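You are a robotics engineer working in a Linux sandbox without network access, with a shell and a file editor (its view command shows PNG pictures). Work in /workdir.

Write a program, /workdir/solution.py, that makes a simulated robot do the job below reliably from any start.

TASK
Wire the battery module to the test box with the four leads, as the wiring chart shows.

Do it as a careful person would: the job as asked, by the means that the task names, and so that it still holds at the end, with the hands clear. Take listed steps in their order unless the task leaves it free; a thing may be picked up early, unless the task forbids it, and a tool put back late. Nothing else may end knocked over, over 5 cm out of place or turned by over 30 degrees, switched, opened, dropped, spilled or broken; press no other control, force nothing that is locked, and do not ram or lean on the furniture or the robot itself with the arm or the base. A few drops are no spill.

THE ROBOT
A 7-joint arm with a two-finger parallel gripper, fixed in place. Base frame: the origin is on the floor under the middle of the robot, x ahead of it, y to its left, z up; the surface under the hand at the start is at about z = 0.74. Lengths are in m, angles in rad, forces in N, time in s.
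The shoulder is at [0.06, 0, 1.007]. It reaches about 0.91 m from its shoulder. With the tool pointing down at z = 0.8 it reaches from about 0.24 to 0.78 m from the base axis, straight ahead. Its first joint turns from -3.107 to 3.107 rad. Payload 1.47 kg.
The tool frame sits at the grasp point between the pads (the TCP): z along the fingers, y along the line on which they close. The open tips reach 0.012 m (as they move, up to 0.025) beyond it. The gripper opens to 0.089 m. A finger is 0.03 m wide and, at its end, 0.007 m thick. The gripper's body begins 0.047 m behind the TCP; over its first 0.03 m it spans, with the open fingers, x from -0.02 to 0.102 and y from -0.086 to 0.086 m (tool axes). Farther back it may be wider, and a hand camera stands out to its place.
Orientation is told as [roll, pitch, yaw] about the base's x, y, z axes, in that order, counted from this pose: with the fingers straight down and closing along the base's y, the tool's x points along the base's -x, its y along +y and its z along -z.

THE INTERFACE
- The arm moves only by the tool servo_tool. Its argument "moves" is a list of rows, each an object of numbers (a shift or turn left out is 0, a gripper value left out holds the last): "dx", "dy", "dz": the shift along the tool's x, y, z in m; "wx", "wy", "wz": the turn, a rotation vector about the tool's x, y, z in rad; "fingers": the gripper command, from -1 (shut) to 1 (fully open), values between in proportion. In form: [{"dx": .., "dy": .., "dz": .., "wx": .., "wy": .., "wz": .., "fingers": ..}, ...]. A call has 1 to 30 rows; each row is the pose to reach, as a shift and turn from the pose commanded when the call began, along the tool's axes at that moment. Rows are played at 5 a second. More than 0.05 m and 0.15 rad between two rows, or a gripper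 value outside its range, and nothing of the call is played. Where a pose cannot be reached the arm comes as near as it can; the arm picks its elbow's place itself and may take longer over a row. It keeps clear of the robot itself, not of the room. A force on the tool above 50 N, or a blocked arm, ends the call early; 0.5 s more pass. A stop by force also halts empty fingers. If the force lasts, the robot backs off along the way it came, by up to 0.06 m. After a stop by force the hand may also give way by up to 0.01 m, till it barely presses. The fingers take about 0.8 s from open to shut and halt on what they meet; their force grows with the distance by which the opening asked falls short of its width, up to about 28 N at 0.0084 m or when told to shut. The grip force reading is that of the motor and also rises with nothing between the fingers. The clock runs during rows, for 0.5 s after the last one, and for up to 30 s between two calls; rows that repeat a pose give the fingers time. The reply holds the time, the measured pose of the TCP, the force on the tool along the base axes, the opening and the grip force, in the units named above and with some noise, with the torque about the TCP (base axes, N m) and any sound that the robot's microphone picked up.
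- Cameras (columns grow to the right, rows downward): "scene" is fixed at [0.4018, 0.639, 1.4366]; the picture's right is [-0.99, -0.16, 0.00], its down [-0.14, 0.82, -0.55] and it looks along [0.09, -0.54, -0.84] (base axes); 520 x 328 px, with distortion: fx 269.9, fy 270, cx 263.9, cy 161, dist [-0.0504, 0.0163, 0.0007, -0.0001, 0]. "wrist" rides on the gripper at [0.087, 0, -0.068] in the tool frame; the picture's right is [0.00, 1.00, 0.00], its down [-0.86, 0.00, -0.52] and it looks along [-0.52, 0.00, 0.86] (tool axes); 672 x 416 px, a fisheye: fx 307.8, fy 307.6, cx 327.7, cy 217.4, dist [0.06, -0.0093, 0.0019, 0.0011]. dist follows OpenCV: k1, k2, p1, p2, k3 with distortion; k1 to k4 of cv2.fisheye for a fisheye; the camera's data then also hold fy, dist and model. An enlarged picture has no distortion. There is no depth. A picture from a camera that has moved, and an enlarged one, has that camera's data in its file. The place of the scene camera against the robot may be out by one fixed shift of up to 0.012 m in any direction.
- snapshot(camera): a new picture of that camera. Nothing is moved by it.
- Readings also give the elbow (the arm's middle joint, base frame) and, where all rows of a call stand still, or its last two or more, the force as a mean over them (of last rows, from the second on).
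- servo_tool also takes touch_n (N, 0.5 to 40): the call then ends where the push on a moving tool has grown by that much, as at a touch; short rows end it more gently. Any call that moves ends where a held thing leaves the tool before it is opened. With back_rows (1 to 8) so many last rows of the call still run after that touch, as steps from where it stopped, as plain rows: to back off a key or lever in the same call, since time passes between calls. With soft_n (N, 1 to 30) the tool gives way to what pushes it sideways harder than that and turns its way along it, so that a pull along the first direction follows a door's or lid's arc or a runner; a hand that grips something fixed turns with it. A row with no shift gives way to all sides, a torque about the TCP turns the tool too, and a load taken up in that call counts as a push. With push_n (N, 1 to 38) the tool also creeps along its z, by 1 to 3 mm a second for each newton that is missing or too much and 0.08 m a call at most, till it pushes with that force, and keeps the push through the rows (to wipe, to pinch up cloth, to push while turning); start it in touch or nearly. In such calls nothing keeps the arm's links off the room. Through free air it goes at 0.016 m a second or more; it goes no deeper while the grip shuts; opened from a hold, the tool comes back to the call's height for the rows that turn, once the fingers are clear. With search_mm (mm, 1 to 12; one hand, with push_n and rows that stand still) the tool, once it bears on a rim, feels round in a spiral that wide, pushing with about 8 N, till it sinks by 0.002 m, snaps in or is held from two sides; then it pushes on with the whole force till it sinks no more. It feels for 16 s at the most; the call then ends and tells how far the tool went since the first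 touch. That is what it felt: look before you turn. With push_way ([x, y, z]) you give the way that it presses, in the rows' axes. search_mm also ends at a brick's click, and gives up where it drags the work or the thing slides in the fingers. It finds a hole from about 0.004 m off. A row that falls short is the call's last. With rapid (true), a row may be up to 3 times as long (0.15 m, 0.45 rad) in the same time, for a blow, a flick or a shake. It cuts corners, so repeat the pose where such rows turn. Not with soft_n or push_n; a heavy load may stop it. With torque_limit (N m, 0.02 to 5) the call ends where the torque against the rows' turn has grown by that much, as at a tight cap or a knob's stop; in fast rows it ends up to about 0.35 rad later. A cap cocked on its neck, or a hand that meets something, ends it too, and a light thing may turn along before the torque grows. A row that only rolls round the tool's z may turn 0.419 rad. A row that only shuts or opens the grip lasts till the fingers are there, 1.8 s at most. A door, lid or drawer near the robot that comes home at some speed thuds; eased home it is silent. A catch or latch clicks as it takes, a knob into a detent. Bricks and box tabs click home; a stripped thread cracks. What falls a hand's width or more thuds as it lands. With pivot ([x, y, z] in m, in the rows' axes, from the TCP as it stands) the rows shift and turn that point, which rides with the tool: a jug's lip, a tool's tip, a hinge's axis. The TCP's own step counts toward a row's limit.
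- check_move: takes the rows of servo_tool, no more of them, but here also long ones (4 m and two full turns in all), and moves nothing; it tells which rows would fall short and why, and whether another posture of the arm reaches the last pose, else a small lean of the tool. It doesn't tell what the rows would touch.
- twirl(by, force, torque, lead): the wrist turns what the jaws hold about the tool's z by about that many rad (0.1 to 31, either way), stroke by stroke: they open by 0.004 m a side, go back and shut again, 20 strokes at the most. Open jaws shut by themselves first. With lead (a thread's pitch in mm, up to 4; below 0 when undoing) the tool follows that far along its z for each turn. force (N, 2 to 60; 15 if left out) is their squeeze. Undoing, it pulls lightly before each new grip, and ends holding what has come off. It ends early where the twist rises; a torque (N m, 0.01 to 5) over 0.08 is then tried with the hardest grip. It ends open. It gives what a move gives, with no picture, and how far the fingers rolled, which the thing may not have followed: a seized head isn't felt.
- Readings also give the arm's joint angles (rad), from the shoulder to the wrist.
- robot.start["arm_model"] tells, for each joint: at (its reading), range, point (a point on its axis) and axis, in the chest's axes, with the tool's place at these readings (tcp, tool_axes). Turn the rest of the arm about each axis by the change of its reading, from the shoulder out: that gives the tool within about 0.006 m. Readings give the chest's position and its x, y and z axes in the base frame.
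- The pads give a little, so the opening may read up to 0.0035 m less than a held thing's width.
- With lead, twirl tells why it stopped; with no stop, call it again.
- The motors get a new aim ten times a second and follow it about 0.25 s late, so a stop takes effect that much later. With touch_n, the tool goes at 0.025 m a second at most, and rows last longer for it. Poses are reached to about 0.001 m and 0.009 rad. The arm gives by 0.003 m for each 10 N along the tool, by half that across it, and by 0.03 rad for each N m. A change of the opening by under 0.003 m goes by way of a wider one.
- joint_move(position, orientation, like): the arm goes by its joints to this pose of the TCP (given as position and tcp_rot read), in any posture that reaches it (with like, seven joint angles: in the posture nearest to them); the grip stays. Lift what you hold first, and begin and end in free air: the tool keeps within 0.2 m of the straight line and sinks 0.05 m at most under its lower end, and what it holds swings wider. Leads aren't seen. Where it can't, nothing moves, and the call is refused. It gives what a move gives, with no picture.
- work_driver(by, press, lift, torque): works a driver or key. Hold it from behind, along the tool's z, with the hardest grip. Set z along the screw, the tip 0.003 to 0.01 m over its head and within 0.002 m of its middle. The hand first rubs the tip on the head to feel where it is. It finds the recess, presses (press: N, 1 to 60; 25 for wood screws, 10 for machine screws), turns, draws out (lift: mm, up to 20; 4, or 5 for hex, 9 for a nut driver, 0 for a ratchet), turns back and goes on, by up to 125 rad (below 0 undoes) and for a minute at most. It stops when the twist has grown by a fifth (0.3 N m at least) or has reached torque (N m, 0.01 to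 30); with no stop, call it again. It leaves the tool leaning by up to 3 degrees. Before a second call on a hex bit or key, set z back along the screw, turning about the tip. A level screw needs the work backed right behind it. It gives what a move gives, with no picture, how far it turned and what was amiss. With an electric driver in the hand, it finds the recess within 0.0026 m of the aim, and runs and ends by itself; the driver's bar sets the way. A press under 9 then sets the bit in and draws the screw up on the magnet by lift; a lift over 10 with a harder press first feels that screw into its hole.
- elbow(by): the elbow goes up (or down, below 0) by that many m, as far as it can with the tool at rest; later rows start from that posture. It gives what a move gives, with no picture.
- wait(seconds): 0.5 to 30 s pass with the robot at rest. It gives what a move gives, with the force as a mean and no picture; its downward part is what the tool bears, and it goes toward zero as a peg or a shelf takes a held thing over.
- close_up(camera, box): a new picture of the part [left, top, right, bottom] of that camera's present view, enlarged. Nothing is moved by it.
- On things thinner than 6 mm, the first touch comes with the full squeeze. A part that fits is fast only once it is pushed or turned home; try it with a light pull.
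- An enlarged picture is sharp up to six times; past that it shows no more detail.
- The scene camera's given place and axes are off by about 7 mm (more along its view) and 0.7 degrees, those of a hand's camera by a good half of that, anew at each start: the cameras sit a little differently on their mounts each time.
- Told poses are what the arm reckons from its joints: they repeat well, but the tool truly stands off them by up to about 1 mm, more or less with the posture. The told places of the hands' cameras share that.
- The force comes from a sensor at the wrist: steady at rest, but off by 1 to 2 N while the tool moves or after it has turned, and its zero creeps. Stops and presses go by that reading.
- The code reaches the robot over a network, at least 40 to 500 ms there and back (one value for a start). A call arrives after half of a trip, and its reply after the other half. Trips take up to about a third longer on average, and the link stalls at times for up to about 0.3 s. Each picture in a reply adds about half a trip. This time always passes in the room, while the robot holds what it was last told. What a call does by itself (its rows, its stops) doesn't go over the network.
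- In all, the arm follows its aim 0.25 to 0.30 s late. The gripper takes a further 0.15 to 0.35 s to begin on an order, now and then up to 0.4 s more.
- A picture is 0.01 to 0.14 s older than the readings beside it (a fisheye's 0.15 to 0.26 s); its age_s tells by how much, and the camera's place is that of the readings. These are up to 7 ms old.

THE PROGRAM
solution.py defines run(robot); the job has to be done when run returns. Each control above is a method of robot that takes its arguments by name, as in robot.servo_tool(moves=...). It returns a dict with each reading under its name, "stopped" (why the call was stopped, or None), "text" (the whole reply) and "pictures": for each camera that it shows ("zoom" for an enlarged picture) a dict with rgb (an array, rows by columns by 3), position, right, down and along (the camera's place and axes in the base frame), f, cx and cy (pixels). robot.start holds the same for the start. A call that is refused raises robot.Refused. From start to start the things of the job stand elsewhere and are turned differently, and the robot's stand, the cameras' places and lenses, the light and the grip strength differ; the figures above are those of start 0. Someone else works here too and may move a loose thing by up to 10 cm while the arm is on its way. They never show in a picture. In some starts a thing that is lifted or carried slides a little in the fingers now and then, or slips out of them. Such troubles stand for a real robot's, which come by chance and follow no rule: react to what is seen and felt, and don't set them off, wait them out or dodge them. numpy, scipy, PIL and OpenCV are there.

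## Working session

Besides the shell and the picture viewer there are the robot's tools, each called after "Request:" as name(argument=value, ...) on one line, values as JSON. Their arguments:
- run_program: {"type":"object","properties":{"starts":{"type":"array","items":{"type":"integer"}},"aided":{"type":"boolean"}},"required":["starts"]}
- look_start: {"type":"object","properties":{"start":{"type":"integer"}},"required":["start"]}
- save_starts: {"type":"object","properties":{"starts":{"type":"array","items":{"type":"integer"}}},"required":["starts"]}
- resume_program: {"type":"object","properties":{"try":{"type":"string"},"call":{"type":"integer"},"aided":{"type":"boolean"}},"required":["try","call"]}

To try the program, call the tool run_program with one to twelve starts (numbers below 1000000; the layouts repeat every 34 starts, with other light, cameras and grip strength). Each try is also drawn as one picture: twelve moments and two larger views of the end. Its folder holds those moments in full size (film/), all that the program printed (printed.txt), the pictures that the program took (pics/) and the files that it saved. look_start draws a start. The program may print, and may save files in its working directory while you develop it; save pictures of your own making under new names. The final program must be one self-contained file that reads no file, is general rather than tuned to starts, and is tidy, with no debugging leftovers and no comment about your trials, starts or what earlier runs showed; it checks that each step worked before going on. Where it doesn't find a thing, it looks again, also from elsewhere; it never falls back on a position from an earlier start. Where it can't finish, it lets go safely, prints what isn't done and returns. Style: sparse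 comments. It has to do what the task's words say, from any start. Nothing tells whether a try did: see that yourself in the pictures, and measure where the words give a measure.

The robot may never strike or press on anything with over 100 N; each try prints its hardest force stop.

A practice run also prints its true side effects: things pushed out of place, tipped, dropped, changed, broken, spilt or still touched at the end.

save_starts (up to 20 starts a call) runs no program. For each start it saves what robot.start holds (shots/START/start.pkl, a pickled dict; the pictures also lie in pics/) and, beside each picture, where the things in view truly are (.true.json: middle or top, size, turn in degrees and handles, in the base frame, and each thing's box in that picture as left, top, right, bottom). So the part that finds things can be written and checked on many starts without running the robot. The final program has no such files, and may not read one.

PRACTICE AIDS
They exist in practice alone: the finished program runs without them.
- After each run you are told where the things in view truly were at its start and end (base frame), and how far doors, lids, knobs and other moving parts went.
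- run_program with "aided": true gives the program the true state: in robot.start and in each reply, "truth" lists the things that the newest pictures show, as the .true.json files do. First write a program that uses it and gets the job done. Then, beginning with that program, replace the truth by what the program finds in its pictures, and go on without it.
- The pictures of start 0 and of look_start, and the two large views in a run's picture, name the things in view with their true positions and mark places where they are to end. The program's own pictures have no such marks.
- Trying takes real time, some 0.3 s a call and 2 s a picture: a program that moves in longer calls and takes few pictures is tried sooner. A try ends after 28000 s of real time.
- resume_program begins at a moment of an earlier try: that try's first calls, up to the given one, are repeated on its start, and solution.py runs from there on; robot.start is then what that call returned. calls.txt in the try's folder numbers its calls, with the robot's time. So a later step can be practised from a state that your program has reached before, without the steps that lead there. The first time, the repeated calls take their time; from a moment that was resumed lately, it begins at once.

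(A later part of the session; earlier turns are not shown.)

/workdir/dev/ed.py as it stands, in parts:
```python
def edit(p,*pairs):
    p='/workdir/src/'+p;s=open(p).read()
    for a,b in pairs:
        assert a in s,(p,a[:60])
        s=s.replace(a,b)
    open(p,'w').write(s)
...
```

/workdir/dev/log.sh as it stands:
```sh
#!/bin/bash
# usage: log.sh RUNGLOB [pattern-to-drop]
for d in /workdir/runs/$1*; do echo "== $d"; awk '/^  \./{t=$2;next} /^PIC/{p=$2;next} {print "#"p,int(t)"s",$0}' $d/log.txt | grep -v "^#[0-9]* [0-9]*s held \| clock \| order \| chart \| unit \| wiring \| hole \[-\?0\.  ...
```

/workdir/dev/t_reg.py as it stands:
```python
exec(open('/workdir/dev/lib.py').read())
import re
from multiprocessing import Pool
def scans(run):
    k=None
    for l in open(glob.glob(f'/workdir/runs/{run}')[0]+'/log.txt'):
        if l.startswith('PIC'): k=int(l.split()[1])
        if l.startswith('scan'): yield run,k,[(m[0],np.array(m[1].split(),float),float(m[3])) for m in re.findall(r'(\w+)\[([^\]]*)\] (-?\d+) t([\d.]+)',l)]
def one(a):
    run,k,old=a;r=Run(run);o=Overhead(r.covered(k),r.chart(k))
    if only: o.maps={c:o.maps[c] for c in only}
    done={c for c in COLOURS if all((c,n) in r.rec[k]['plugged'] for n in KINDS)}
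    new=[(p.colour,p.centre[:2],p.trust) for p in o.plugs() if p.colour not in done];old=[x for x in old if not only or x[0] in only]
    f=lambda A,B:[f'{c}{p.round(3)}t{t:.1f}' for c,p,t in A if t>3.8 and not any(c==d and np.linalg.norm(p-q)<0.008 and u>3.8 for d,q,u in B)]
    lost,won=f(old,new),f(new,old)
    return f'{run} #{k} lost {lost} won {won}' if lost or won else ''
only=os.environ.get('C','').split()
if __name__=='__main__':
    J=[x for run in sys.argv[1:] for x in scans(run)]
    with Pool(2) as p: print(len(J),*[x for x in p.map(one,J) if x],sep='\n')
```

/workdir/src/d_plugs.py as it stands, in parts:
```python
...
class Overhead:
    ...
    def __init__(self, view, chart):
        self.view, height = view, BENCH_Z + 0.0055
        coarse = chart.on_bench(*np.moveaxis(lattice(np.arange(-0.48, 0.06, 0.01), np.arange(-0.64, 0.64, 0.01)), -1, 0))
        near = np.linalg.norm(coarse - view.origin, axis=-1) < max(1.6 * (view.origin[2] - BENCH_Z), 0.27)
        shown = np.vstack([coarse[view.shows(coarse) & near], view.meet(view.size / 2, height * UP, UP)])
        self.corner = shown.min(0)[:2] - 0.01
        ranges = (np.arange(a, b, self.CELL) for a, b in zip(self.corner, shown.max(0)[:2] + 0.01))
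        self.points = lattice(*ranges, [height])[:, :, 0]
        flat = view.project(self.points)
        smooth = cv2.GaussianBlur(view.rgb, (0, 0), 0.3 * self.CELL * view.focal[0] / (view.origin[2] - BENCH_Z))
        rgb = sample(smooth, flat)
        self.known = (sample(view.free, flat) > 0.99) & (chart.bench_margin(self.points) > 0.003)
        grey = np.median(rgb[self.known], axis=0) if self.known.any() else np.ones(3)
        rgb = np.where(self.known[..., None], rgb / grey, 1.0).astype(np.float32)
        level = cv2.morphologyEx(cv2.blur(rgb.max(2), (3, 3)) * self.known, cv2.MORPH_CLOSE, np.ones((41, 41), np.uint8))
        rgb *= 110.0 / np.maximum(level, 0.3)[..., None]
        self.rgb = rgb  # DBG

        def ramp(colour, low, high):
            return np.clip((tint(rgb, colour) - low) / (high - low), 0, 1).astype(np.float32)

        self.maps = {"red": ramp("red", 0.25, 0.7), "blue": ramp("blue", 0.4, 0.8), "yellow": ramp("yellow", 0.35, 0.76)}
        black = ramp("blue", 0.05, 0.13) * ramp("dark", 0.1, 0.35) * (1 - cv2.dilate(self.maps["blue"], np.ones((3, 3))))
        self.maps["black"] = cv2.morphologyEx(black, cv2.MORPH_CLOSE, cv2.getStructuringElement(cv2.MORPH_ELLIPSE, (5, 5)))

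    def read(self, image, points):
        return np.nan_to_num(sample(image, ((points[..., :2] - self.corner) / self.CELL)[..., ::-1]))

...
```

```bash
cd /workdir && cat > /tmp/e.py <<'EOF'
exec(open('/workdir/dev/ed.py').read())
edit('d_plugs.py',
('''        self.maps = {"red": ramp("red", 0.25, 0.7), "blue": ramp("blue", 0.4, 0.8), "yellow": ramp("yellow", 0.35, 0.76)}
        black = ramp("blue", 0.05, 0.13) * ramp("dark", 0.1, 0.35) * (1 - cv2.dilate(self.maps["blue"], np.ones((3, 3))))
''','''        # Glare washes out colours and shadows alike.
        glare = float(np.clip((grey.max() - 195) / 25, 0, 1))
        self.maps = {colour: ramp(colour, low * (1 - 0.25 * glare), high * (1 - 0.25 * glare))
                     for colour, low, high in (("red", 0.25, 0.7), ("blue", 0.4, 0.8), ("yellow", 0.35, 0.76))}
        black = np.maximum(ramp("blue", 0.05, 0.13) * ramp("dark", 0.1, 0.35), glare * ramp("dark", 0.5, 0.75))
        black *= 1 - cv2.dilate(self.maps["blue"], np.ones((3, 3)))
'''))
EOF
python3 /tmp/e.py && python3 dev/build.py && python3 dev/t_reg.py 021_start142 019_start84
```

```text
107
019_start84 #12 lost [] won ['red[0.709 0.357]t4.5']
019_start84 #85 lost [] won ['black[0.489 0.356]t4.1']
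```

Request:
run_program(starts=[107,243,220,206,234,229,208,210,225,228,212,218])

```text
start 107: the program ran to its end; ended at 962 s after 311 calls; force stops 0; side effects: none; picture: runs/022_start107/film.png
truly, at the start (base frame, m): red test lead middle [0.481, 0.468, 0.742]; red test plug middle [0.627, 0.42, 0.746], turned -117.0 degrees; red test plug middle [0.607, 0.381, 0.746], turned -117.0 degrees; black test lead middle [0.601, 0.354, 0.742]; black test plug middle [0.755, 0.377, 0.746], turned -112.0 degrees; black test plug middle [0.739, 0.336, 0.746], turned -112.0 degrees; yellow test lead middle [0.417, -0.347, 0.741]; yellow test plug middle [0.567, -0.313, 0.746], turned -85.0 degrees; yellow test plug middle [0.57, -0.357, 0.746], turned -85.0 degrees; blue test lead middle [0.536, -0.39, 0.742]; blue test plug middle [0.69, -0.396, 0.746], turned -127.0 degrees; blue test plug middle [0.664, -0.431, 0.746], turned -127.0 degrees; battery module middle [0.599, 0.126, 0.784], turned -78.0 degrees; test box middle [0.624, -0.126, 0.798], turned -93.0 degrees
truly, at the end (base frame, m): red test lead middle [0.406, 0.03, 0.75]; red test plug middle [0.551, -0.049, 0.785], turned -94.0 degrees; red test plug middle [0.518, 0.134, 0.785], turned -78.0 degrees; black test lead middle [0.403, -0.029, 0.749]; black test plug middle [0.548, -0.097, 0.785], turned 87.0 degrees; black test plug middle [0.537, 0.04, 0.785], turned -78.0 degrees; yellow test lead middle [0.409, -0.012, 0.758]; yellow test plug middle [0.545, -0.145, 0.785], turned -93.0 degrees; yellow test plug middle [0.508, 0.181, 0.785], turned -78.0 degrees; blue test lead middle [0.428, -0.063, 0.767]; blue test plug middle [0.528, 0.087, 0.785], turned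 -81.0 degrees; blue test plug middle [0.542, -0.193, 0.785], turned -94.0 degrees; battery module middle [0.599, 0.126, 0.784], turned -78.0 degrees; test box middle [0.624, -0.126, 0.798], turned -93.0 degrees
All four leads are plugged in as the chart shows.

start 243: the program ran to its end; ended at 674 s after 244 calls; force stops 0; side effects: none; picture: runs/022_start243/film.png
truly, at the start (base frame, m): red test lead middle [0.481, 0.468, 0.742]; red test plug middle [0.627, 0.42, 0.746], turned -117.0 degrees; red test plug middle [0.607, 0.381, 0.746], turned -117.0 degrees; black test lead middle [0.601, 0.354, 0.742]; black test plug middle [0.755, 0.377, 0.746], turned -112.0 degrees; black test plug middle [0.739, 0.336, 0.746], turned -112.0 degrees; yellow test lead middle [0.417, -0.347, 0.741]; yellow test plug middle [0.567, -0.313, 0.746], turned -85.0 degrees; yellow test plug middle [0.57, -0.357, 0.746], turned -85.0 degrees; blue test lead middle [0.536, -0.39, 0.742]; blue test plug middle [0.69, -0.396, 0.746], turned -127.0 degrees; blue test plug middle [0.664, -0.431, 0.746], turned -127.0 degrees
truly, at the end (base frame, m): red test lead middle [0.413, 0.021, 0.755]; red test plug middle [0.518, 0.134, 0.785], turned -78.0 degrees; red test plug middle [0.551, -0.049, 0.785], turned -94.0 degrees; black test lead middle [0.407, -0.032, 0.752]; black test plug middle [0.548, -0.097, 0.785], turned -94.0 degrees; black test plug middle [0.537, 0.04, 0.785], turned -78.0 degrees; yellow test lead middle [0.425, 0.001, 0.774]; yellow test plug middle [0.508, 0.181, 0.785], turned -78.0 degrees; yellow test plug middle [0.545, -0.145, 0.785], turned -94.0 degrees; blue test lead middle [0.433, -0.059, 0.777]; blue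 test plug middle [0.527, 0.087, 0.785], turned -74.0 degrees; blue test plug middle [0.542, -0.193, 0.785], turned -94.0 degrees; battery module middle [0.599, 0.126, 0.784], turned -78.0 degrees; test box middle [0.624, -0.126, 0.798], turned -93.0 degrees
All four leads are plugged in as the chart shows.

start 220: the program ran to its end; ended at 871 s after 289 calls; force stops 0; side effects: none; picture: runs/022_start220/film.png
truly, at the start (base frame, m): red test lead middle [0.56, 0.388, 0.742]; red test plug middle [0.712, 0.4, 0.746], turned -93.0 degrees; red test plug middle [0.71, 0.356, 0.746], turned -93.0 degrees; black test lead middle [0.457, 0.343, 0.742]; black test plug middle [0.607, 0.317, 0.746], turned -107.0 degrees; black test plug middle [0.594, 0.275, 0.746], turned -109.0 degrees; yellow test lead middle [0.531, -0.451, 0.744]; yellow test plug middle [0.654, -0.361, 0.746], turned -61.0 degrees; yellow test plug middle [0.676, -0.398, 0.746], turned -67.0 degrees; blue test lead middle [0.516, -0.417, 0.743]; blue test plug middle [0.665, -0.449, 0.747], turned -112.0 degrees; blue test plug middle [0.651, -0.491, 0.746], turned -107.0 degrees; battery module middle [0.53, 0.082, 0.784], turned -75.0 degrees
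truly, at the end (base frame, m): red test lead middle [0.405, -0.042, 0.745]; red test plug middle [0.448, 0.085, 0.785], turned -75.0 degrees; red test plug middle [0.566, -0.105, 0.785], turned 69.0 degrees; black test lead middle [0.459, -0.024, 0.772]; black test plug middle [0.473, -0.008, 0.785], turned -75.0 degrees; black test plug middle [0.549, -0.15, 0.785], turned 69.0 degrees; yellow test lead middle [0.397, -0.041, 0.757]; yellow test plug middle [0.435, 0.131, 0.785], turned 99.0 degrees; yellow test plug middle [0.532, -0.194, 0.785], turned -111.0 degrees; blue test lead middle [0.458, -0.135, 0.779]; blue test plug middle [0.461, 0.038, 0.785], turned -75.0 degrees; blue test plug middle [0.515, -0.239, 0.785], turned -110.0 degrees; test box middle [0.613, -0.2, 0.798], turned -111.0 degrees; battery module middle [0.53, 0.082, 0.784], turned -75.0 degrees
All four leads are plugged in as the chart shows.

start 206: the program ran to its end; ended at 1225 s after 390 calls; force stops 0; side effects: none; picture: runs/022_start206/film.png
truly, at the start (base frame, m): red test lead middle [0.561, 0.373, 0.742]; red test plug middle [0.713, 0.391, 0.746], turned -92.0 degrees; red test plug middle [0.712, 0.347, 0.746], turned -92.0 degrees; black test lead middle [0.561, 0.223, 0.743]; black test plug middle [0.675, 0.19, 0.746], turned -65.0 degrees; black test plug middle [0.693, 0.15, 0.746], turned -65.0 degrees; yellow test lead middle [0.538, -0.394, 0.742]; yellow test plug middle [0.69, -0.374, 0.746], turned -91.0 degrees; yellow test plug middle [0.69, -0.418, 0.746], turned -91.0 degrees; blue test lead middle [0.634, -0.415, 0.748]; blue test plug middle [0.762, -0.332, 0.746], turned -66.0 degrees; blue test plug middle [0.78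, -0.372, 0.746], turned -66.0 degrees; test box middle [0.598, -0.203, 0.798], turned -125.0 degrees; battery module middle [0.556, 0.068, 0.784], turned -92.0 degrees
truly, at the end (base frame, m): red test lead middle [0.415, -0.014, 0.765]; red test plug middle [0.479, 0.094, 0.785], turned -91.0 degrees; red test plug middle [0.575, -0.1, 0.785], turned 55.0 degrees; black test lead middle [0.391, -0.073, 0.762]; black test plug middle [0.477, -0.002, 0.785], turned -91.0 degrees; black test plug middle [0.547, -0.139, 0.785], turned 55.0 degrees; yellow test lead middle [0.418, -0.002, 0.778]; yellow test plug middle [0.52, -0.178, 0.785], turned -125.0 degrees; yellow test plug middle [0.481, 0.142, 0.785], turned -91.0 degrees; blue test lead middle [0.374, -0.067, 0.761]; blue test plug middle [0.478, 0.046, 0.785], turned 88.0 degrees; blue test plug middle [0.492, -0.218, 0.785], turned 55.0 degrees; test box middle [0.598, -0.203, 0.798], turned -125.0 degrees; battery module middle [0.557, 0.068, 0.784], turned -92.0 degrees
All four leads are plugged in as the chart shows.

start 234: the program ran to its end; ended at 1102 s after 310 calls; force stops 0; side effects: none; picture: runs/022_start234/film.png
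truly, at the start (base frame, m): red test lead middle [0.53, 0.352, 0.744]; red test plug middle [0.686, 0.341, 0.746], turned -96.0 degrees; red test plug middle [0.668, 0.307, 0.746], turned -116.0 degrees; black test lead middle [0.541, 0.308, 0.743]; yellow test lead middle [0.533, -0.442, 0.745]; yellow test plug middle [0.67, -0.374, 0.746], turned -75.0 degrees; yellow test plug middle [0.683, -0.411, 0.747], turned -72.0 degrees; blue test lead middle [0.589, -0.456, 0.742]; blue test plug middle [0.727, -0.521, 0.746], turned -122.0 degrees; blue test plug middle [0.704, -0.558, 0.746], turned -120.0 degrees; test box middle [0.599, -0.214, 0.798], turned -80.0 degrees
truly, at the end (base frame, m): red test lead middle [0.466, 0.019, 0.753]; red test plug middle [0.51, -0.157, 0.785], turned 100.0 degrees; red test plug middle [0.531, 0.052, 0.785], turned -76.0 degrees; black test lead middle [0.429, -0.157, 0.769]; black test plug middle [0.554, -0.041, 0.785], turned -76.0 degrees; black test plug middle [0.518, -0.204, 0.785], turned 99.0 degrees; yellow test lead middle [0.426, -0.093, 0.775]; yellow test plug middle [0.52, 0.099, 0.785], turned -76.0 degrees; yellow test plug middle [0.527, -0.251, 0.785], turned -80.0 degrees; blue test lead middle [0.46, -0.144, 0.772]; blue test plug middle [0.535, -0.298, 0.785], turned -80.0 degrees; blue test plug middle [0.542, 0.005, 0.785], turned -76.0 degrees; test box middle [0.599, -0.214, 0.798], turned -80.0 degrees; battery module middle [0.613, 0.047, 0.784], turned -76.0 degrees
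All four leads are plugged in as the chart shows.

start 229: the program ran to its end; ended at 2046 s after 622 calls; force stops 0; side effects: none; picture: runs/022_start229/film.png
truly, at the start (base frame, m): red test lead middle [0.479, 0.316, 0.742]; red test plug middle [0.589, 0.422, 0.746], turned -54.0 degrees; red test plug middle [0.615, 0.386, 0.746], turned -54.0 degrees; black test lead middle [0.577, 0.414, 0.744]; black test plug middle [0.727, 0.39, 0.746], turned -109.0 degrees; black test plug middle [0.713, 0.349, 0.746], turned -109.0 degrees; yellow test lead middle [0.477, -0.39, 0.743]; yellow test plug middle [0.602, -0.297, 0.746], turned -61.0 degrees; yellow test plug middle [0.618, -0.337, 0.747], turned -60.0 degrees; blue test lead middle [0.612, -0.408, 0.742]; blue test plug middle [0.765, -0.421, 0.746], turned -103.0 degrees; blue test plug middle [0.755, -0.464, 0.746], turned -103.0 degrees; test box middle [0.655, -0.133, 0.798], turned -92.0 degrees
truly, at the end (base frame, m): red test lead middle [0.432, 0.245, 0.751]; red test plug middle [0.577, 0.266, 0.747], turned 94.0 degrees; red test plug middle [0.585, 0.253, 0.746], turned 106.0 degrees; black test lead middle [0.494, -0.001, 0.757]; black test plug middle [0.578, -0.106, 0.785], turned -93.0 degrees; black test plug middle [0.65, 0.043, 0.785], turned -77.0 degrees; yellow test lead middle [0.479, 0.009, 0.766]; yellow test plug middle [0.576, -0.154, 0.785], turned 93.0 degrees; yellow test plug middle [0.618, 0.184, 0.785], turned -77.0 degrees; blue test lead middle [0.496, -0.056, 0.763]; blue test plug middle [0.574, -0.202, 0.785], turned 130.0 degrees; blue test plug middle [0.638, 0.09, 0.785], turned 103.0 degrees; battery module middle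 [0.71, 0.131, 0.784], turned -77.0 degrees
Not done: red lead at the module, red lead at the box. Last trouble: the red cable was missed.

start 208: the program ran to its end; ended at 831 s after 280 calls; force stops 0; side effects: none; picture: runs/022_start208/film.png
truly, at the start (base frame, m): red test lead middle [0.488, 0.364, 0.743]; red test plug middle [0.591, 0.476, 0.746], turned -52.0 degrees; red test plug middle [0.62, 0.442, 0.746], turned -51.0 degrees; black test lead middle [0.417, 0.395, 0.742]; black test plug middle [0.564, 0.367, 0.747], turned -109.0 degrees; black test plug middle [0.559, 0.33, 0.747], turned -108.0 degrees; yellow test lead middle [0.546, -0.286, 0.742]; yellow test plug middle [0.699, -0.291, 0.746], turned -100.0 degrees; yellow test plug middle [0.691, -0.334, 0.746], turned -100.0 degrees; blue test lead middle [0.417, -0.396, 0.741]; blue test plug middle [0.569, -0.41, 0.746], turned -103.0 degrees; blue test plug middle [0.559, -0.453, 0.746], turned -103.0 degrees
truly, at the end (base frame, m): red test lead middle [0.503, 0.097, 0.767]; red test plug middle [0.531, 0.187, 0.785], turned -91.0 degrees; red test plug middle [0.536, -0.035, 0.785], turned -89.0 degrees; black test lead middle [0.503, 0.06, 0.782]; black test plug middle [0.528, 0.091, 0.785], turned -91.0 degrees; black test plug middle [0.538, -0.083, 0.785], turned 91.0 degrees; yellow test lead middle [0.461, 0.051, 0.768]; yellow test plug middle [0.532, 0.235, 0.785], turned -90.0 degrees; yellow test plug middle [0.539, -0.13, 0.785], turned -89.0 degrees; blue test lead middle [0.448, -0.02, 0.761]; blue test plug middle [0.529, 0.139, 0.785], turned -90.0 degrees; blue test plug middle [0.541, -0.178, 0.785], turned -89.0 degrees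; test box middle [0.617, -0.104, 0.798], turned -88.0 degrees; battery module middle [0.608, 0.162, 0.784], turned -91.0 degrees
All four leads are plugged in as the chart shows.

start 210: the program ran to its end; ended at 1322 s after 451 calls; force stops 0; side effects: none; picture: runs/022_start210/film.png
truly, at the start (base frame, m): red test lead middle [0.606, 0.566, 0.742]; red test plug middle [0.75, 0.515, 0.746], turned -118.0 degrees; red test plug middle [0.73, 0.476, 0.746], turned -118.0 degrees; black test lead middle [0.662, 0.335, 0.742]; yellow test lead middle [0.571, -0.314, 0.742]; yellow test plug middle [0.716, -0.261, 0.746], turned -78.0 degrees; yellow test plug middle [0.723, -0.304, 0.746], turned -82.0 degrees; blue test lead middle [0.482, -0.349, 0.742]; blue test plug middle [0.627, -0.357, 0.747], turned -105.0 degrees; blue test plug middle [0.635, -0.394, 0.746], turned -98.0 degrees
truly, at the end (base frame, m): red test lead middle [0.686, 0.189, 0.786]; red test plug middle [0.699, 0.016, 0.785], turned -109.0 degrees; red test plug middle [0.707, 0.241, 0.785], turned 74.0 degrees; black test lead middle [0.579, 0.089, 0.762]; black test plug middle [0.681, 0.149, 0.785], turned 75.0 degrees; black test plug middle [0.684, -0.03, 0.785], turned -108.0 degrees; yellow test lead middle [0.608, 0.121, 0.779]; yellow test plug middle [0.72, 0.287, 0.785], turned -105.0 degrees; yellow test plug middle [0.669, -0.075, 0.785], turned -109.0 degrees; blue test lead middle [0.59, 0.059, 0.767]; blue test plug middle [0.694, 0.195, 0.785], turned -105.0 degrees; blue test plug middle [0.654, -0.121, 0.785], turned -109.0 degrees; test box middle [0.75, -0.077, 0.798], turned -108.0 degrees; battery module middle [0.776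, 0.197, 0.784], turned -106.0 degrees
All four leads are plugged in as the chart shows.

start 225: the program ran to its end; ended at 1761 s after 492 calls; force stops 0; side effects: none; picture: runs/022_start225/film.png
truly, at the start (base frame, m): red test lead middle [0.473, 0.406, 0.741]; red test plug middle [0.623, 0.436, 0.746], turned -87.0 degrees; red test plug middle [0.626, 0.392, 0.746], turned -87.0 degrees; black test lead middle [0.64, 0.369, 0.742]; black test plug middle [0.795, 0.378, 0.746], turned -120.0 degrees; black test plug middle [0.773, 0.34, 0.746], turned -120.0 degrees; yellow test lead middle [0.752, -0.088, 0.766]; yellow test plug middle [0.791, -0.218, 0.747], turned -118.0 degrees; blue test lead middle [0.637, -0.3, 0.742]; blue test plug middle [0.79, -0.31, 0.746], turned -102.0 degrees; blue test plug middle [0.781, -0.353, 0.746], turned -102.0 degrees
truly, at the end (base frame, m): red test lead middle [0.516, 0.03, 0.757]; red test plug middle [0.603, -0.068, 0.785], turned 85.0 degrees; red test plug middle [0.631, 0.126, 0.785], turned -60.0 degrees; black test lead middle [0.574, -0.124, 0.758]; black test plug middle [0.601, -0.116, 0.785], turned -93.0 degrees; black test plug middle [0.679, 0.043, 0.785], turned -60.0 degrees; yellow test lead middle [0.551, -0.051, 0.78]; yellow test plug middle [0.607, 0.167, 0.785], turned -59.0 degrees; yellow test plug middle [0.599, -0.164, 0.785], turned 86.0 degrees; blue test lead middle [0.521, -0.067, 0.768]; blue test plug middle [0.655, 0.084, 0.785], turned -60.0 degrees; blue test plug middle [0.597, -0.212, 0.785], turned -93.0 degrees; battery module middle [0.711, 0.144, 0.784], turned -60.0 degrees; test box middle [0.678, -0.143, 0.798], turned -92.0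 degrees
All four leads are plugged in as the chart shows.

start 228: the program ran to its end; ended at 861 s after 283 calls; force stops 0; side effects: none; picture: runs/022_start228/film.png
truly, at the start (base frame, m): red test lead middle [0.485, 0.295, 0.743]; red test plug middle [0.604, 0.405, 0.746], turned -55.0 degrees; red test plug middle [0.61, 0.363, 0.747], turned -48.0 degrees; black test lead middle [0.623, 0.291, 0.742]; black test plug middle [0.775, 0.313, 0.746], turned -90.0 degrees; black test plug middle [0.776, 0.27, 0.746], turned -89.0 degrees; yellow test lead middle [0.731, -0.295, 0.787]; blue test lead middle [0.526, -0.418, 0.742]; blue test plug middle [0.674, -0.379, 0.746], turned -84.0 degrees; blue test plug middle [0.679, -0.423, 0.746], turned -84.0 degrees; battery module middle [0.7, 0.115, 0.784], turned -86.0 degrees; test box middle [0.685, -0.173, 0.798], turned -105.0 degrees
truly, at the end (base frame, m): red test lead middle [0.518, 0.007, 0.759]; red test plug middle [0.62, 0.134, 0.785], turned -86.0 degrees; red test plug middle [0.628, -0.084, 0.785], turned -105.0 degrees; black test lead middle [0.492, -0.039, 0.763]; black test plug middle [0.626, 0.038, 0.785], turned -86.0 degrees; black test plug middle [0.615, -0.13, 0.785], turned -106.0 degrees; yellow test lead middle [0.53, -0.012, 0.785]; yellow test plug middle [0.617, 0.182, 0.785], turned 45.0 degrees; yellow test plug middle [0.603, -0.177, 0.785], turned 96.0 degrees; blue test lead middle [0.517, -0.057, 0.771]; blue test plug middle [0.624, 0.086, 0.785], turned -86.0 degrees; blue test plug middle [0.591, -0.223, 0.785], turned -105.0 degrees; test box middle [0.685, -0.173, 0.798], turned -105.0 degrees; battery module middle [0.7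, 0.115, 0.784], turned -86.0 degrees
All four leads are plugged in as the chart shows.

start 212: the program ran to its end; ended at 807 s after 244 calls; force stops 0; side effects: none; picture: runs/022_start212/film.png
truly, at the start (base frame, m): red test lead middle [0.432, 0.25, 0.742]; red test plug middle [0.566, 0.301, 0.746], turned -61.0 degrees; red test plug middle [0.587, 0.263, 0.746], turned -61.0 degrees; black test lead middle [0.336, 0.192, 0.742]; black test plug middle [0.489, 0.202, 0.746], turned -94.0 degrees; black test plug middle [0.485, 0.158, 0.746], turned -94.0 degrees; yellow test lead middle [0.463, -0.432, 0.742]; yellow test plug middle [0.616, -0.438, 0.746], turned -101.0 degrees; yellow test plug middle [0.608, -0.481, 0.746], turned -101.0 degrees; blue test lead middle [0.454, -0.696, 0.742]; blue test plug middle [0.568, -0.593, 0.746], turned -56.0 degrees; blue test plug middle [0.592, -0.629, 0.746], turned -56.0 degrees; battery module middle [0.511, 0.009, 0.784], turned -70.0 degrees
truly, at the end (base frame, m): red test lead middle [0.363, -0.119, 0.758]; red test plug middle [0.525, -0.183, 0.785], turned -113.0 degrees; red test plug middle [0.429, 0.005, 0.785], turned -70.0 degrees; black test lead middle [0.417, -0.096, 0.761]; black test plug middle [0.462, -0.085, 0.785], turned -70.0 degrees; black test plug middle [0.507, -0.227, 0.785], turned 67.0 degrees; yellow test lead middle [0.362, -0.117, 0.765]; yellow test plug middle [0.413, 0.05, 0.785], turned -70.0 degrees; yellow test plug middle [0.488, -0.271, 0.785], turned -113.0 degrees; blue test lead middle [0.327, -0.178, 0.755]; blue test plug middle [0.469, -0.316, 0.785], turned -113.0 degrees; blue test plug middle [0.445, -0.04, 0.785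], turned 110.0 degrees; test box middle [0.569, -0.28, 0.798], turned -113.0 degrees; battery module middle [0.511, 0.009, 0.784], turned -70.0 degrees
All four leads are plugged in as the chart shows.

start 218: the program ran to its end; ended at 1179 s after 369 calls; force stops 0; side effects: none; picture: runs/022_start218/film.png
truly, at the start (base frame, m): red test lead middle [0.609, 0.561, 0.742]; red test plug middle [0.745, 0.492, 0.746], turned -125.0 degrees; red test plug middle [0.72, 0.456, 0.746], turned -125.0 degrees; black test lead middle [0.482, 0.409, 0.742]; black test plug middle [0.634, 0.428, 0.746], turned -91.0 degrees; black test plug middle [0.633, 0.384, 0.746], turned -91.0 degrees; yellow test lead middle [0.464, -0.333, 0.742]; yellow test plug middle [0.6, -0.264, 0.746], turned -71.0 degrees; yellow test plug middle [0.615, -0.305, 0.746], turned -71.0 degrees; blue test lead middle [0.656, -0.371, 0.742]; blue test plug middle [0.807, -0.348, 0.746], turned -89.0 degrees; blue test plug middle [0.808, -0.392, 0.746], turned -89.0 degrees; test box middle [0.695, -0.072, 0.798], turned -97.0 degrees; battery module middle [0.629, 0.208, 0.784], turned -82.0 degrees
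truly, at the end (base frame, m): red test lead middle [0.47, 0.092, 0.757]; red test plug middle [0.626, 0.01, 0.785], turned -97.0 degrees; red test plug middle [0.549, 0.221, 0.785], turned -82.0 degrees; black test lead middle [0.475, 0.015, 0.758]; black test plug middle [0.561, 0.126, 0.785], turned -82.0 degrees; black test plug middle [0.62, -0.038, 0.785], turned -97.0 degrees; yellow test lead middle [0.51, 0.095, 0.782]; yellow test plug middle [0.614, -0.086, 0.785], turned -97.0 degrees; yellow test plug middle [0.543, 0.269, 0.785], turned -82.0 degrees; blue test lead middle [0.484, 0.011, 0.767]; blue test plug middle [0.555, 0.174, 0.785], turned 98.0 degrees; blue test plug middle [0.608, -0.133, 0.785], turned -97.0 degrees; test box middle [0.695, -0.072, 0.798], turned -97.0 degrees; battery module middle [0.629, 0.208, 0.784], turned -82.0 degrees
All four leads are plugged in as the chart shows.
```

```bash
cd /workdir; cp -r src dev/src_022; W=170 dev/log.sh 022_start229 " in \[\| trace \| hole \| mount \| pushed \| check \| panel \| scan *$" | cut -c1-170 | head -150
```

```text
== /workdir/runs/022_start229
#9 46s scan red[.588 .425] 44 t4.5 q.99; red[.613 .389] 40 t4.0 q.90; blue[ .762 -.416] -19 t4.6 q.99; blue[ .752 -.458] -19 t4.5 q1.00; black[.712 .353] -15 t4.4 q.98; b
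#10 56s scan red[.586 .421] 36 t4.4 q.82; red[.611 .385] 36 t4.2 q.81; black[.708 .35 ] -20 t4.7 q.97; black[.723 .391] -19 t4.6 q.94;
#11 66s scan blue[ .763 -.422] -13 t4.8 q1.00; blue[ .753 -.465] -14 t4.7 q1.00; yellow[ .616 -.339] 30 t4.6 q.93;
#11 66s CHOICE black module [.7085 .3496] (.0,.18,.0,.008,.024,.0) .1861 True
#12 79s scan black[.712 .349] -19 t4.6 q.92; black[.726 .391] -19 t4.6 q.88;
#12 79s grasp [.7116 .349] -19.39 ((.0,.18,.0,.008,.024,.0),.19,True)
#13 134s CHOICE black box [.7256 .3906] (.0,.28,.0,.004,.024,.0) .6692 True
#14 146s scan black[.723 .392] 9 t4.8 q1.00;
#14 146s grasp [.723 .3921] 8.686 ((.0,.18,.0,.008,.024,.0),.39,True)
#15 158s scan black[.723 .392] 8 t4.8 q1.00;
#15 158s grasp [.7227 .392] 8.383 ((.0,.18,.0,.008,.024,.0),.37,True)
#16 218s CHOICE red module [.5855 .4211] (.0,.18,.0,.008,.024,.0) .2494 True
#17 234s scan red[.61 .354] 20 t4.4 q.94;
#17 234s TROUBLE the red plug is not where it was seen
#17 241s CHOICE red module [.6099 .3544] (.0,.18,.0,.008,.024,.0) .1573 True
#18 248s scan red[.61 .354] 20 t4.3 q.95; red[.627 .347] 22 t3.8 q.84;
#18 248s grasp [.6098 .3541] 2.28 None
#18 248s TROUBLE there is no room to take the red plug
#20 264s scan red[.625 .347] 22 t4.0 q.85; red[.608 .354] 20 t4.0 q.91;
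#22 281s scan red[.629 .346] 23 t3.6 q.69; red[.611 .354] 23 t4.1 q.92;
#22 281s FETCH red pinch [.5352 .3095 .7425] .2879 (.0,.0,.0,.0,.024,.0) .2611
#22 321s TROUBLE the red cable was missed
#24 330s scan red[.625 .347] 22 t4.2 q.92; red[.608 .355] 16 t4.2 q.90;
#25 338s scan red[.627 .348] 22 t4.0 q.78; red[.61 .356] 17 t4.3 q.95;
#26 344s scan red[.612 .355] 20 t4.3 q.97; red[.629 .346] 23 t3.7 q.69;
#26 344s FETCH red pinch [.5463 .3349 .7429] .2819 (.0,.0,.0,.0,.024,.0) .231
#26 379s LANE red [.5509 .3741] [-.3656 -.9308 -0.]
#27 399s scan red[.566 .214] -3 t4.0 q.77;
#27 399s CHOICE red module [.5662 .2139] (.0,.18,.0,.008,.024,.0) .1578 True
#28 409s scan red[.549 .228] 3 t4.3 q.97; red[.568 .215] -2 t4.3 q.94;
#28 409s grasp [.5685 .215] -1.98 None
#28 409s TROUBLE there is no room to take the red plug
#29 431s scan yellow[ .597 -.298] 28 t4.8 q1.00;
#30 437s scan blue[ .751 -.461] -17 t4.8 q1.00; blue[ .76 -.419] -15 t4.8 q1.00; yellow[ .599 -.297] 28 t4.8 q1.00; yellow[ .615 -.337] 31 t4.8 q.99;
#31 443s scan blue[ .753 -.462] -13 t4.8 q1.00; blue[ .763 -.42 ] -13 t4.6 q.90;
#32 448s scan blue[ .762 -.422] -12 t4.8 q1.00; blue[ .753 -.465] -13 t4.8 q1.00; yellow[ .6 -.3] 30 t4.7 q.97; yellow[ .616 -.339] 30 t4.5 q.98;
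#32 448s FETCH blue pinch [.6954 -.4037 .7425] -.297 (.0,.15,.0,.0,.024,.0) .4337
#32 493s LANE blue [.5208 -.4258] [-.2816 .9595 0.]
#33 519s scan blue[ .528 -.257] -23 t4.7 q1.00;
#33 519s CHOICE blue box [.528 -.2571 .7473] (.0,.18,.0,.008,.024,.0) .0416 True
#34 527s scan blue[ .53 -.257] -23 t4.8 q1.00; yellow[ .598 -.298] 15 t3.9 q.82;
#34 527s grasp [.5304 -.2569] -23.46 ((.0,.18,.0,.008,.024,.0),.15,True)
#34 539s LANE blue [.6007 .3488] [-.8648 -.5021 -0.]
#36 642s scan yellow[ .597 -.3 ] 15 t3.9 q.77; yellow[ .607 -.311] 9 t4.1 q.91;
#38 659s scan red[.456 .218] -2 t4.1 q.85; red[.566 .213] -1 t3.9 q.77; red[.547 .225] 12 t3.8 q.76; blue[.488 .232] 58 t4.6 q.95; yellow[ .543 -.316] -151 t3.5 q.76; yel
#38 659s CHOICE blue module [.4878 .2324 .7481] (.0,-.22,.3,.004,.024,.0) 1.343 True
#39 677s scan red[.549 .229] 4 t4.1 q.90; blue[.489 .235] 56 t4.8 q1.00;
#39 677s grasp [.4886 .235 .7484] 55.95 ((.0,.18,.0,.004,.02,.002),.9599,True)
#40 693s scan red[.549 .228] 2 t4.0 q.86; red[.568 .214] -1 t3.9 q.85; blue[.49 .235] 59 t4.5 q.84;
#40 693s grasp [.4898 .2349 .7476] 58.73 ((.0,.18,.0,.004,.02,.002),1.06,True)
#43 754s scan yellow[ .607 -.315] 13 t4.1 q.88; yellow[ .598 -.301] 14 t3.8 q.81;
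#44 760s scan yellow[ .609 -.31 ] 11 t3.9 q.76; yellow[ .599 -.3 ] 13 t3.7 q.78;
#45 766s scan yellow[ .608 -.308] 5 t3.9 q.81; yellow[ .598 -.297] 17 t3.8 q.78;
#45 766s FETCH yellow pinch [.4522 -.3868 .7425] .7625 (.0,.0,.0,.0,.024,.0) .5112
#45 797s LANE yellow [.4955 -.4756] [-.2045 .9789 0.]
#46 820s scan yellow[ .62 -.295] -13 t4.0 q.80; yellow[ .622 -.279] -0 t4.0 q.81; yellow[ .495 -.285] -172 t3.7 q.73; yellow[ .534 -.283] 176 t3.6 q.72; yellow[ .555 -.28
#47 828s scan yellow[ .5 -.281] -172 t3.6 q.77; yellow[ .556 -.282] -2 t3.5 q.70; yellow[ .53 -.281] -2 t3.5 q.83;
#48 834s scan yellow[ .625 -.28 ] -0 t4.4 q.91; yellow[ .621 -.296] -11 t4.0 q.76; yellow[ .567 -.285] -1 t3.6 q.76; yellow[ .492 -.286] -180 t3.4 q.69; yellow[ .53 -.284
#49 841s scan yellow[ .625 -.278] 0 t4.2 q.83; yellow[ .623 -.294] -11 t4.2 q.87; yellow[ .497 -.284] -173 t3.4 q.75;
#50 847s scan yellow[ .621 -.293] -14 t4.2 q.87;
#50 847s FETCH yellow pinch [.5237 -.281 .7442] .0222 (pi,.0,.0,.0,.024,.0) .3429
#50 873s LANE yellow [.5708 -.4261] [-.5888 .8083 0.]
#51 898s scan yellow[ .55 -.29] -20 t4.0 q.78; yellow[ .552 -.276] -13 t4.0 q.84;
#52 907s scan red[.564 .202] 27 t4.6 q.89; red[.549 .215] 148 t3.4 q.73; yellow[ .471 -.268] -10 t3.8 q.81; yellow[ .452 -.264] -9 t3.3 q.80;
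#53 913s scan yellow[ .549 -.288] -17 t4.1 q.85; yellow[ .552 -.275] -15 t3.7 q.72; yellow[ .384 -.259] 178 t3.6 q.83;
#54 920s scan yellow[ .551 -.291] -22 t4.1 q.85; yellow[ .554 -.277] -16 t3.9 q.81;
#55 926s scan yellow[ .548 -.295] -12 t4.3 q.91; yellow[ .553 -.278] -14 t3.9 q.86;
#55 926s CHOICE yellow box [.5477 -.2946 .756] (.0,.38,.3,.008,.024,.0) 1.826 False
#56 936s scan yellow[ .554 -.276] -13 t3.8 q.77; yellow[ .55 -.29] -19 t4.1 q.95;
#56 936s grasp [.5498 -.2903] -18.6 None
#56 936s TROUBLE there is no room to take the yellow plug
#57 947s scan yellow[ .459 -.267] -6 t3.6 q.73; yellow[ .433 -.264] -6 t3.6 q.84;
#58 952s scan yellow[ .548 -.294] -12 t4.2 q.86; yellow[ .553 -.278] -14 t4.1 q.90;
#59 958s scan yellow[ .55 -.292] -20 t4.2 q.88; yellow[ .555 -.277] -14 t3.9 q.87;
#60 964s scan yellow[ .55 -.288] -17 t4.2 q.90; yellow[ .552 -.275] -18 t3.9 q.79;
#60 964s FETCH yellow pinch [.4528 -.267 .744] -.097 (.0,.0,.0,.0,.024,.0) .37
#60 994s LANE yellow [.6211 -.3764] [-.8552 .5182 0.]
#61 1021s scan yellow[ .548 -.282] -7 t3.9 q.77; yellow[ .544 -.297] -22 t3.8 q.87; yellow[ .484 -.278] -9 t3.6 q.83;
#62 1027s scan yellow[ .491 -.279] -10 t3.7 q.83;
#63 1031s scan yellow[ .546 -.298] -19 t4.1 q.77; yellow[ .55 -.283] -7 t4.0 q.87; yellow[ .429 -.272] 3 t3.6 q.80; yellow[ .48 -.279] -8 t3.4 q.79;
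#64 1039s scan yellow[ .546 -.296] -20 t4.1 q.83; yellow[ .551 -.282] -7 t4.1 q.90;
#65 1045s scan yellow[ .543 -.294] -23 t4.0 q.80; yellow[ .549 -.279] -8 t3.6 q.72;
#65 1045s FETCH yellow pinch [.4163 -.268 .7461] -.1075 (.0,.0,.0,.0,.024,.0) .4282
#65 1080s LANE yellow [.4702 -.5254] [.1692 .9856 0.]
#66 1110s scan yellow[ .471 -.312] 163 t3.4 q.76; yellow[ .607 -.406] 137 t3.5 q.90;
#66 1110s CHOICE red module [.4562 .2179 .7507] (.0,.18,.0,.008,.024,.0) .0295 True
#67 1128s TROUBLE the red plug is not where it was seen
#67 1134s CHOICE red module [.5635 .2019 .7527] (.0,.28,.3,.008,.024,.0) 1.686 False
#68 1149s scan red[.55 .229] 2 t3.9 q.78; red[.568 .215] -4 t3.9 q.80;
#68 1149s grasp [.5677 .215] -3.716 None
#68 1149s TROUBLE there is no room to take the red plug
#69 1163s scan red[.565 .214] -6 t4.0 q.81; red[.549 .226] 2 t3.9 q.89;
#70 1169s scan red[.568 .215] -2 t3.8 q.75; red[.55 .228] 1 t4.1 q.94;
#71 1175s scan red[.568 .217] -6 t3.9 q.78;
#72 1183s scan red[.548 .229] 0 t3.9 q.83; red[.835 .581] 172 t3.3 q.72;
#72 1183s FETCH red pinch [.43 .2207 .7425] .0283 (.0,.0,.0,.0,.024,.0) .3615
#72 1224s TROUBLE the red cable was missed
#73 1229s scan red[.55 .228] -2 t4.0 q.97;
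#74 1235s scan red[.549 .23 ] -3 t4.1 q.81; red[.834 .581] 177 t3.6 q.81;
#75 1243s scan red[.568 .219] -10 t3.9 q.84; red[.552 .232] 175 t3.3 q.74;
#76 1251s scan red[.569 .215] -2 t4.0 q.81; red[.552 .229] -2 t4.2 q.98;
#76 1251s FETCH red pinch [.4123 .2428 .7425] -.2485 (.0,.0,.0,.0,.024,.0) .416
#76 1296s TROUBLE the red cable was missed
#77 1304s scan red[.55 .228] -2 t4.0 q.97;
#78 1310s scan red[.549 .23 ] -3 t4.1 q.82;
#79 1320s scan red[.567 .217] -3 t3.7 q.78; red[.551 .23 ] 176 t3.3 q.71;
#80 1327s scan red[.553 .229] -1 t4.2 q.93; red[.568 .215] -3 t3.7 q.73;
#80 1327s FETCH red pinch [.4828 .2324 .7426] -.0770 (.0,.0,.0,.0,.024,.0) .2102
#80 1370s LANE red [.5006 .3244] [-.0956 -.9954 -0.]
#81 1393s scan red[.556 .117] -25 t4.2 q.86; red[.539 .127] 146 t3.3 q.53; red[.474 .149] 156 t3.6 q.71; red[.551 .138] 4 t3.7 q.79;
#82 1402s scan red[.556 .117] -25 t4.2 q.85; red[.55 .138] 4 t4.0 q.77; red[.492 .145] -29 t3.6 q.74;
#83 1414s scan red[.55 .136] 5 t3.9 q.76; red[.557 .116] -21 t3.7 q.66; red[.452 .154] 134 t3.8 q.77; yellow[ .523 -.341] -27 t3.9 q.80; yellow[ .489 -.325] 178 t3.8 q.76
#83 1414s CHOICE yellow box [.5229 -.3408 .7466] (.0,.18,.0,.004,.024,.0) .2948 True
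#84 1440s scan yellow[ .616 -.393] -38 t3.9 q.82;
#84 1440s TROUBLE the yellow plug is not where it was seen
#84 1446s CHOICE yellow box [.6156 -.393] (.0,.18,.0,.008,.024,.0) .2106 True
#85 1454s scan yellow[ .618 -.395] -43 t4.4 q1.00; yellow[ .609 -.407] -43 t4.2 q.95;
#85 1454s grasp [.618 -.3951] -42.55 None
#85 1454s TROUBLE there is no room to take the yellow plug
#86 1466s scan yellow[ .512 -.332] -27 t3.4 q.81;
#87 1471s scan yellow[ .61 -.407] -40 t4.1 q.81; yellow[ .618 -.397] -43 t4.3 q.93;
#88 1477s scan yellow[ .61 -.405] -41 t4.1 q.82; yellow[ .618 -.395] -44 t4.1 q.85;
#89 1484s scan yellow[ .609 -.404] -42 t4.1 q.86; yellow[ .616 -.391] -44 t4.1 q.83;
#89 1484s FETCH yellow pinch [.456 -.3112 .7425] -.1989 (.0,.0,.0,.0,.024,.0) .5419
#89 1523s LANE yellow [.5455 -.4759] [-.5256 .8507 0.]
#91 1554s scan red[.555 .105] -59 t4.4 q.93; yellow[ .603 -.385] -40 t4.8 q1.00; yellow[ .586 -.408] -50 t4.8 q1.00; yellow[ .398 -.291] 168 t4.0 q.83; yellow[ .414 -.296
#91 1554s CHOICE yellow box [.6034 -.3846 .7471] (.0,.18,.0,.008,.02,.002) .3883 True
#92 1573s scan yellow[ .606 -.384] -40 t4.7 q.98; yellow[ .588 -.407] -49 t4.7 q.99;
#92 1573s grasp [.6056 -.3839] -4.19 ((.0,.18,.0,.008,.02,.002),.4,True)
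#93 1623s CHOICE yellow module [.5877 -.4071] (.0,.18,.0,.008,.024,.0) .0682 True
#94 1639s scan yellow[ .563 -.405] -29 t4.8 q1.00;
#94 1639s grasp [.5633 -.4047] -28.66 ((.0,.18,.0,.008,.024,.0),.31,True)
#95 1656s scan yellow[ .563 -.405] -29 t4.8 q1.00;
#95 1656s grasp [.5631 -.4045] -28.59 ((.0,.18,.0,.008,.024,.0),.3,True)
#97 1728s scan red[.539 .124] 139 t3.7 q.69; red[.476 .148] 156 t3.5 q.72; red[.445 .162] 149 t3.4 q.80;
#99 1744s scan red[.551 .14 ] 4 t4.0 q.81; red[.558 .119] -25 t3.6 q.70;
#100 1753s scan red[.556 .119] -25 t3.9 q.78; red[.476 .15 ] 157 t3.5 q.67; red[.493 .145] -27 t3.4 q.67;
#100 1753s FETCH red pinch [.4219 .1787 .7447] -.5329 (.0,.0,.0,.0,.024,.0) .4349
#100 1793s LANE red [.4763 .4495] [.0856 -.9963 -0.]
#102 1839s scan red[.629 .266] 8 t4.4 q.95;
#102 1839s CHOICE red module [.6286 .2663 .7466] (.0,.08,-.3,.004,.02,.002) 1.456 True
#103 1849s scan red[.64 .252] 4 t4.6 q1.00; red[.631 .268] 7 t4.5 q1.00;
#103 1849s grasp [.6306 .2675] 7.099 None
#103 1849s TROUBLE there is no room to take the red plug
#105 1865s scan red[.638 .252] 4 t4.2 q.81; red[.629 .268] 7 t4.3 q.89;
#106 1871s scan red[.64 .253] 4 t4.0 q.71; red[.63 .268] 7 t4.2 q.90;
#107 1880s scan red[.632 .266] 9 t4.2 q.85;
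#107 1880s FETCH red pinch [.5221 .2544 .7429] -.0948 (.0,.0,.0,.0,.024,.0) .3864
#107 1920s LANE red [.5262 .4242] [-.2881 -.9576 -0.]
```

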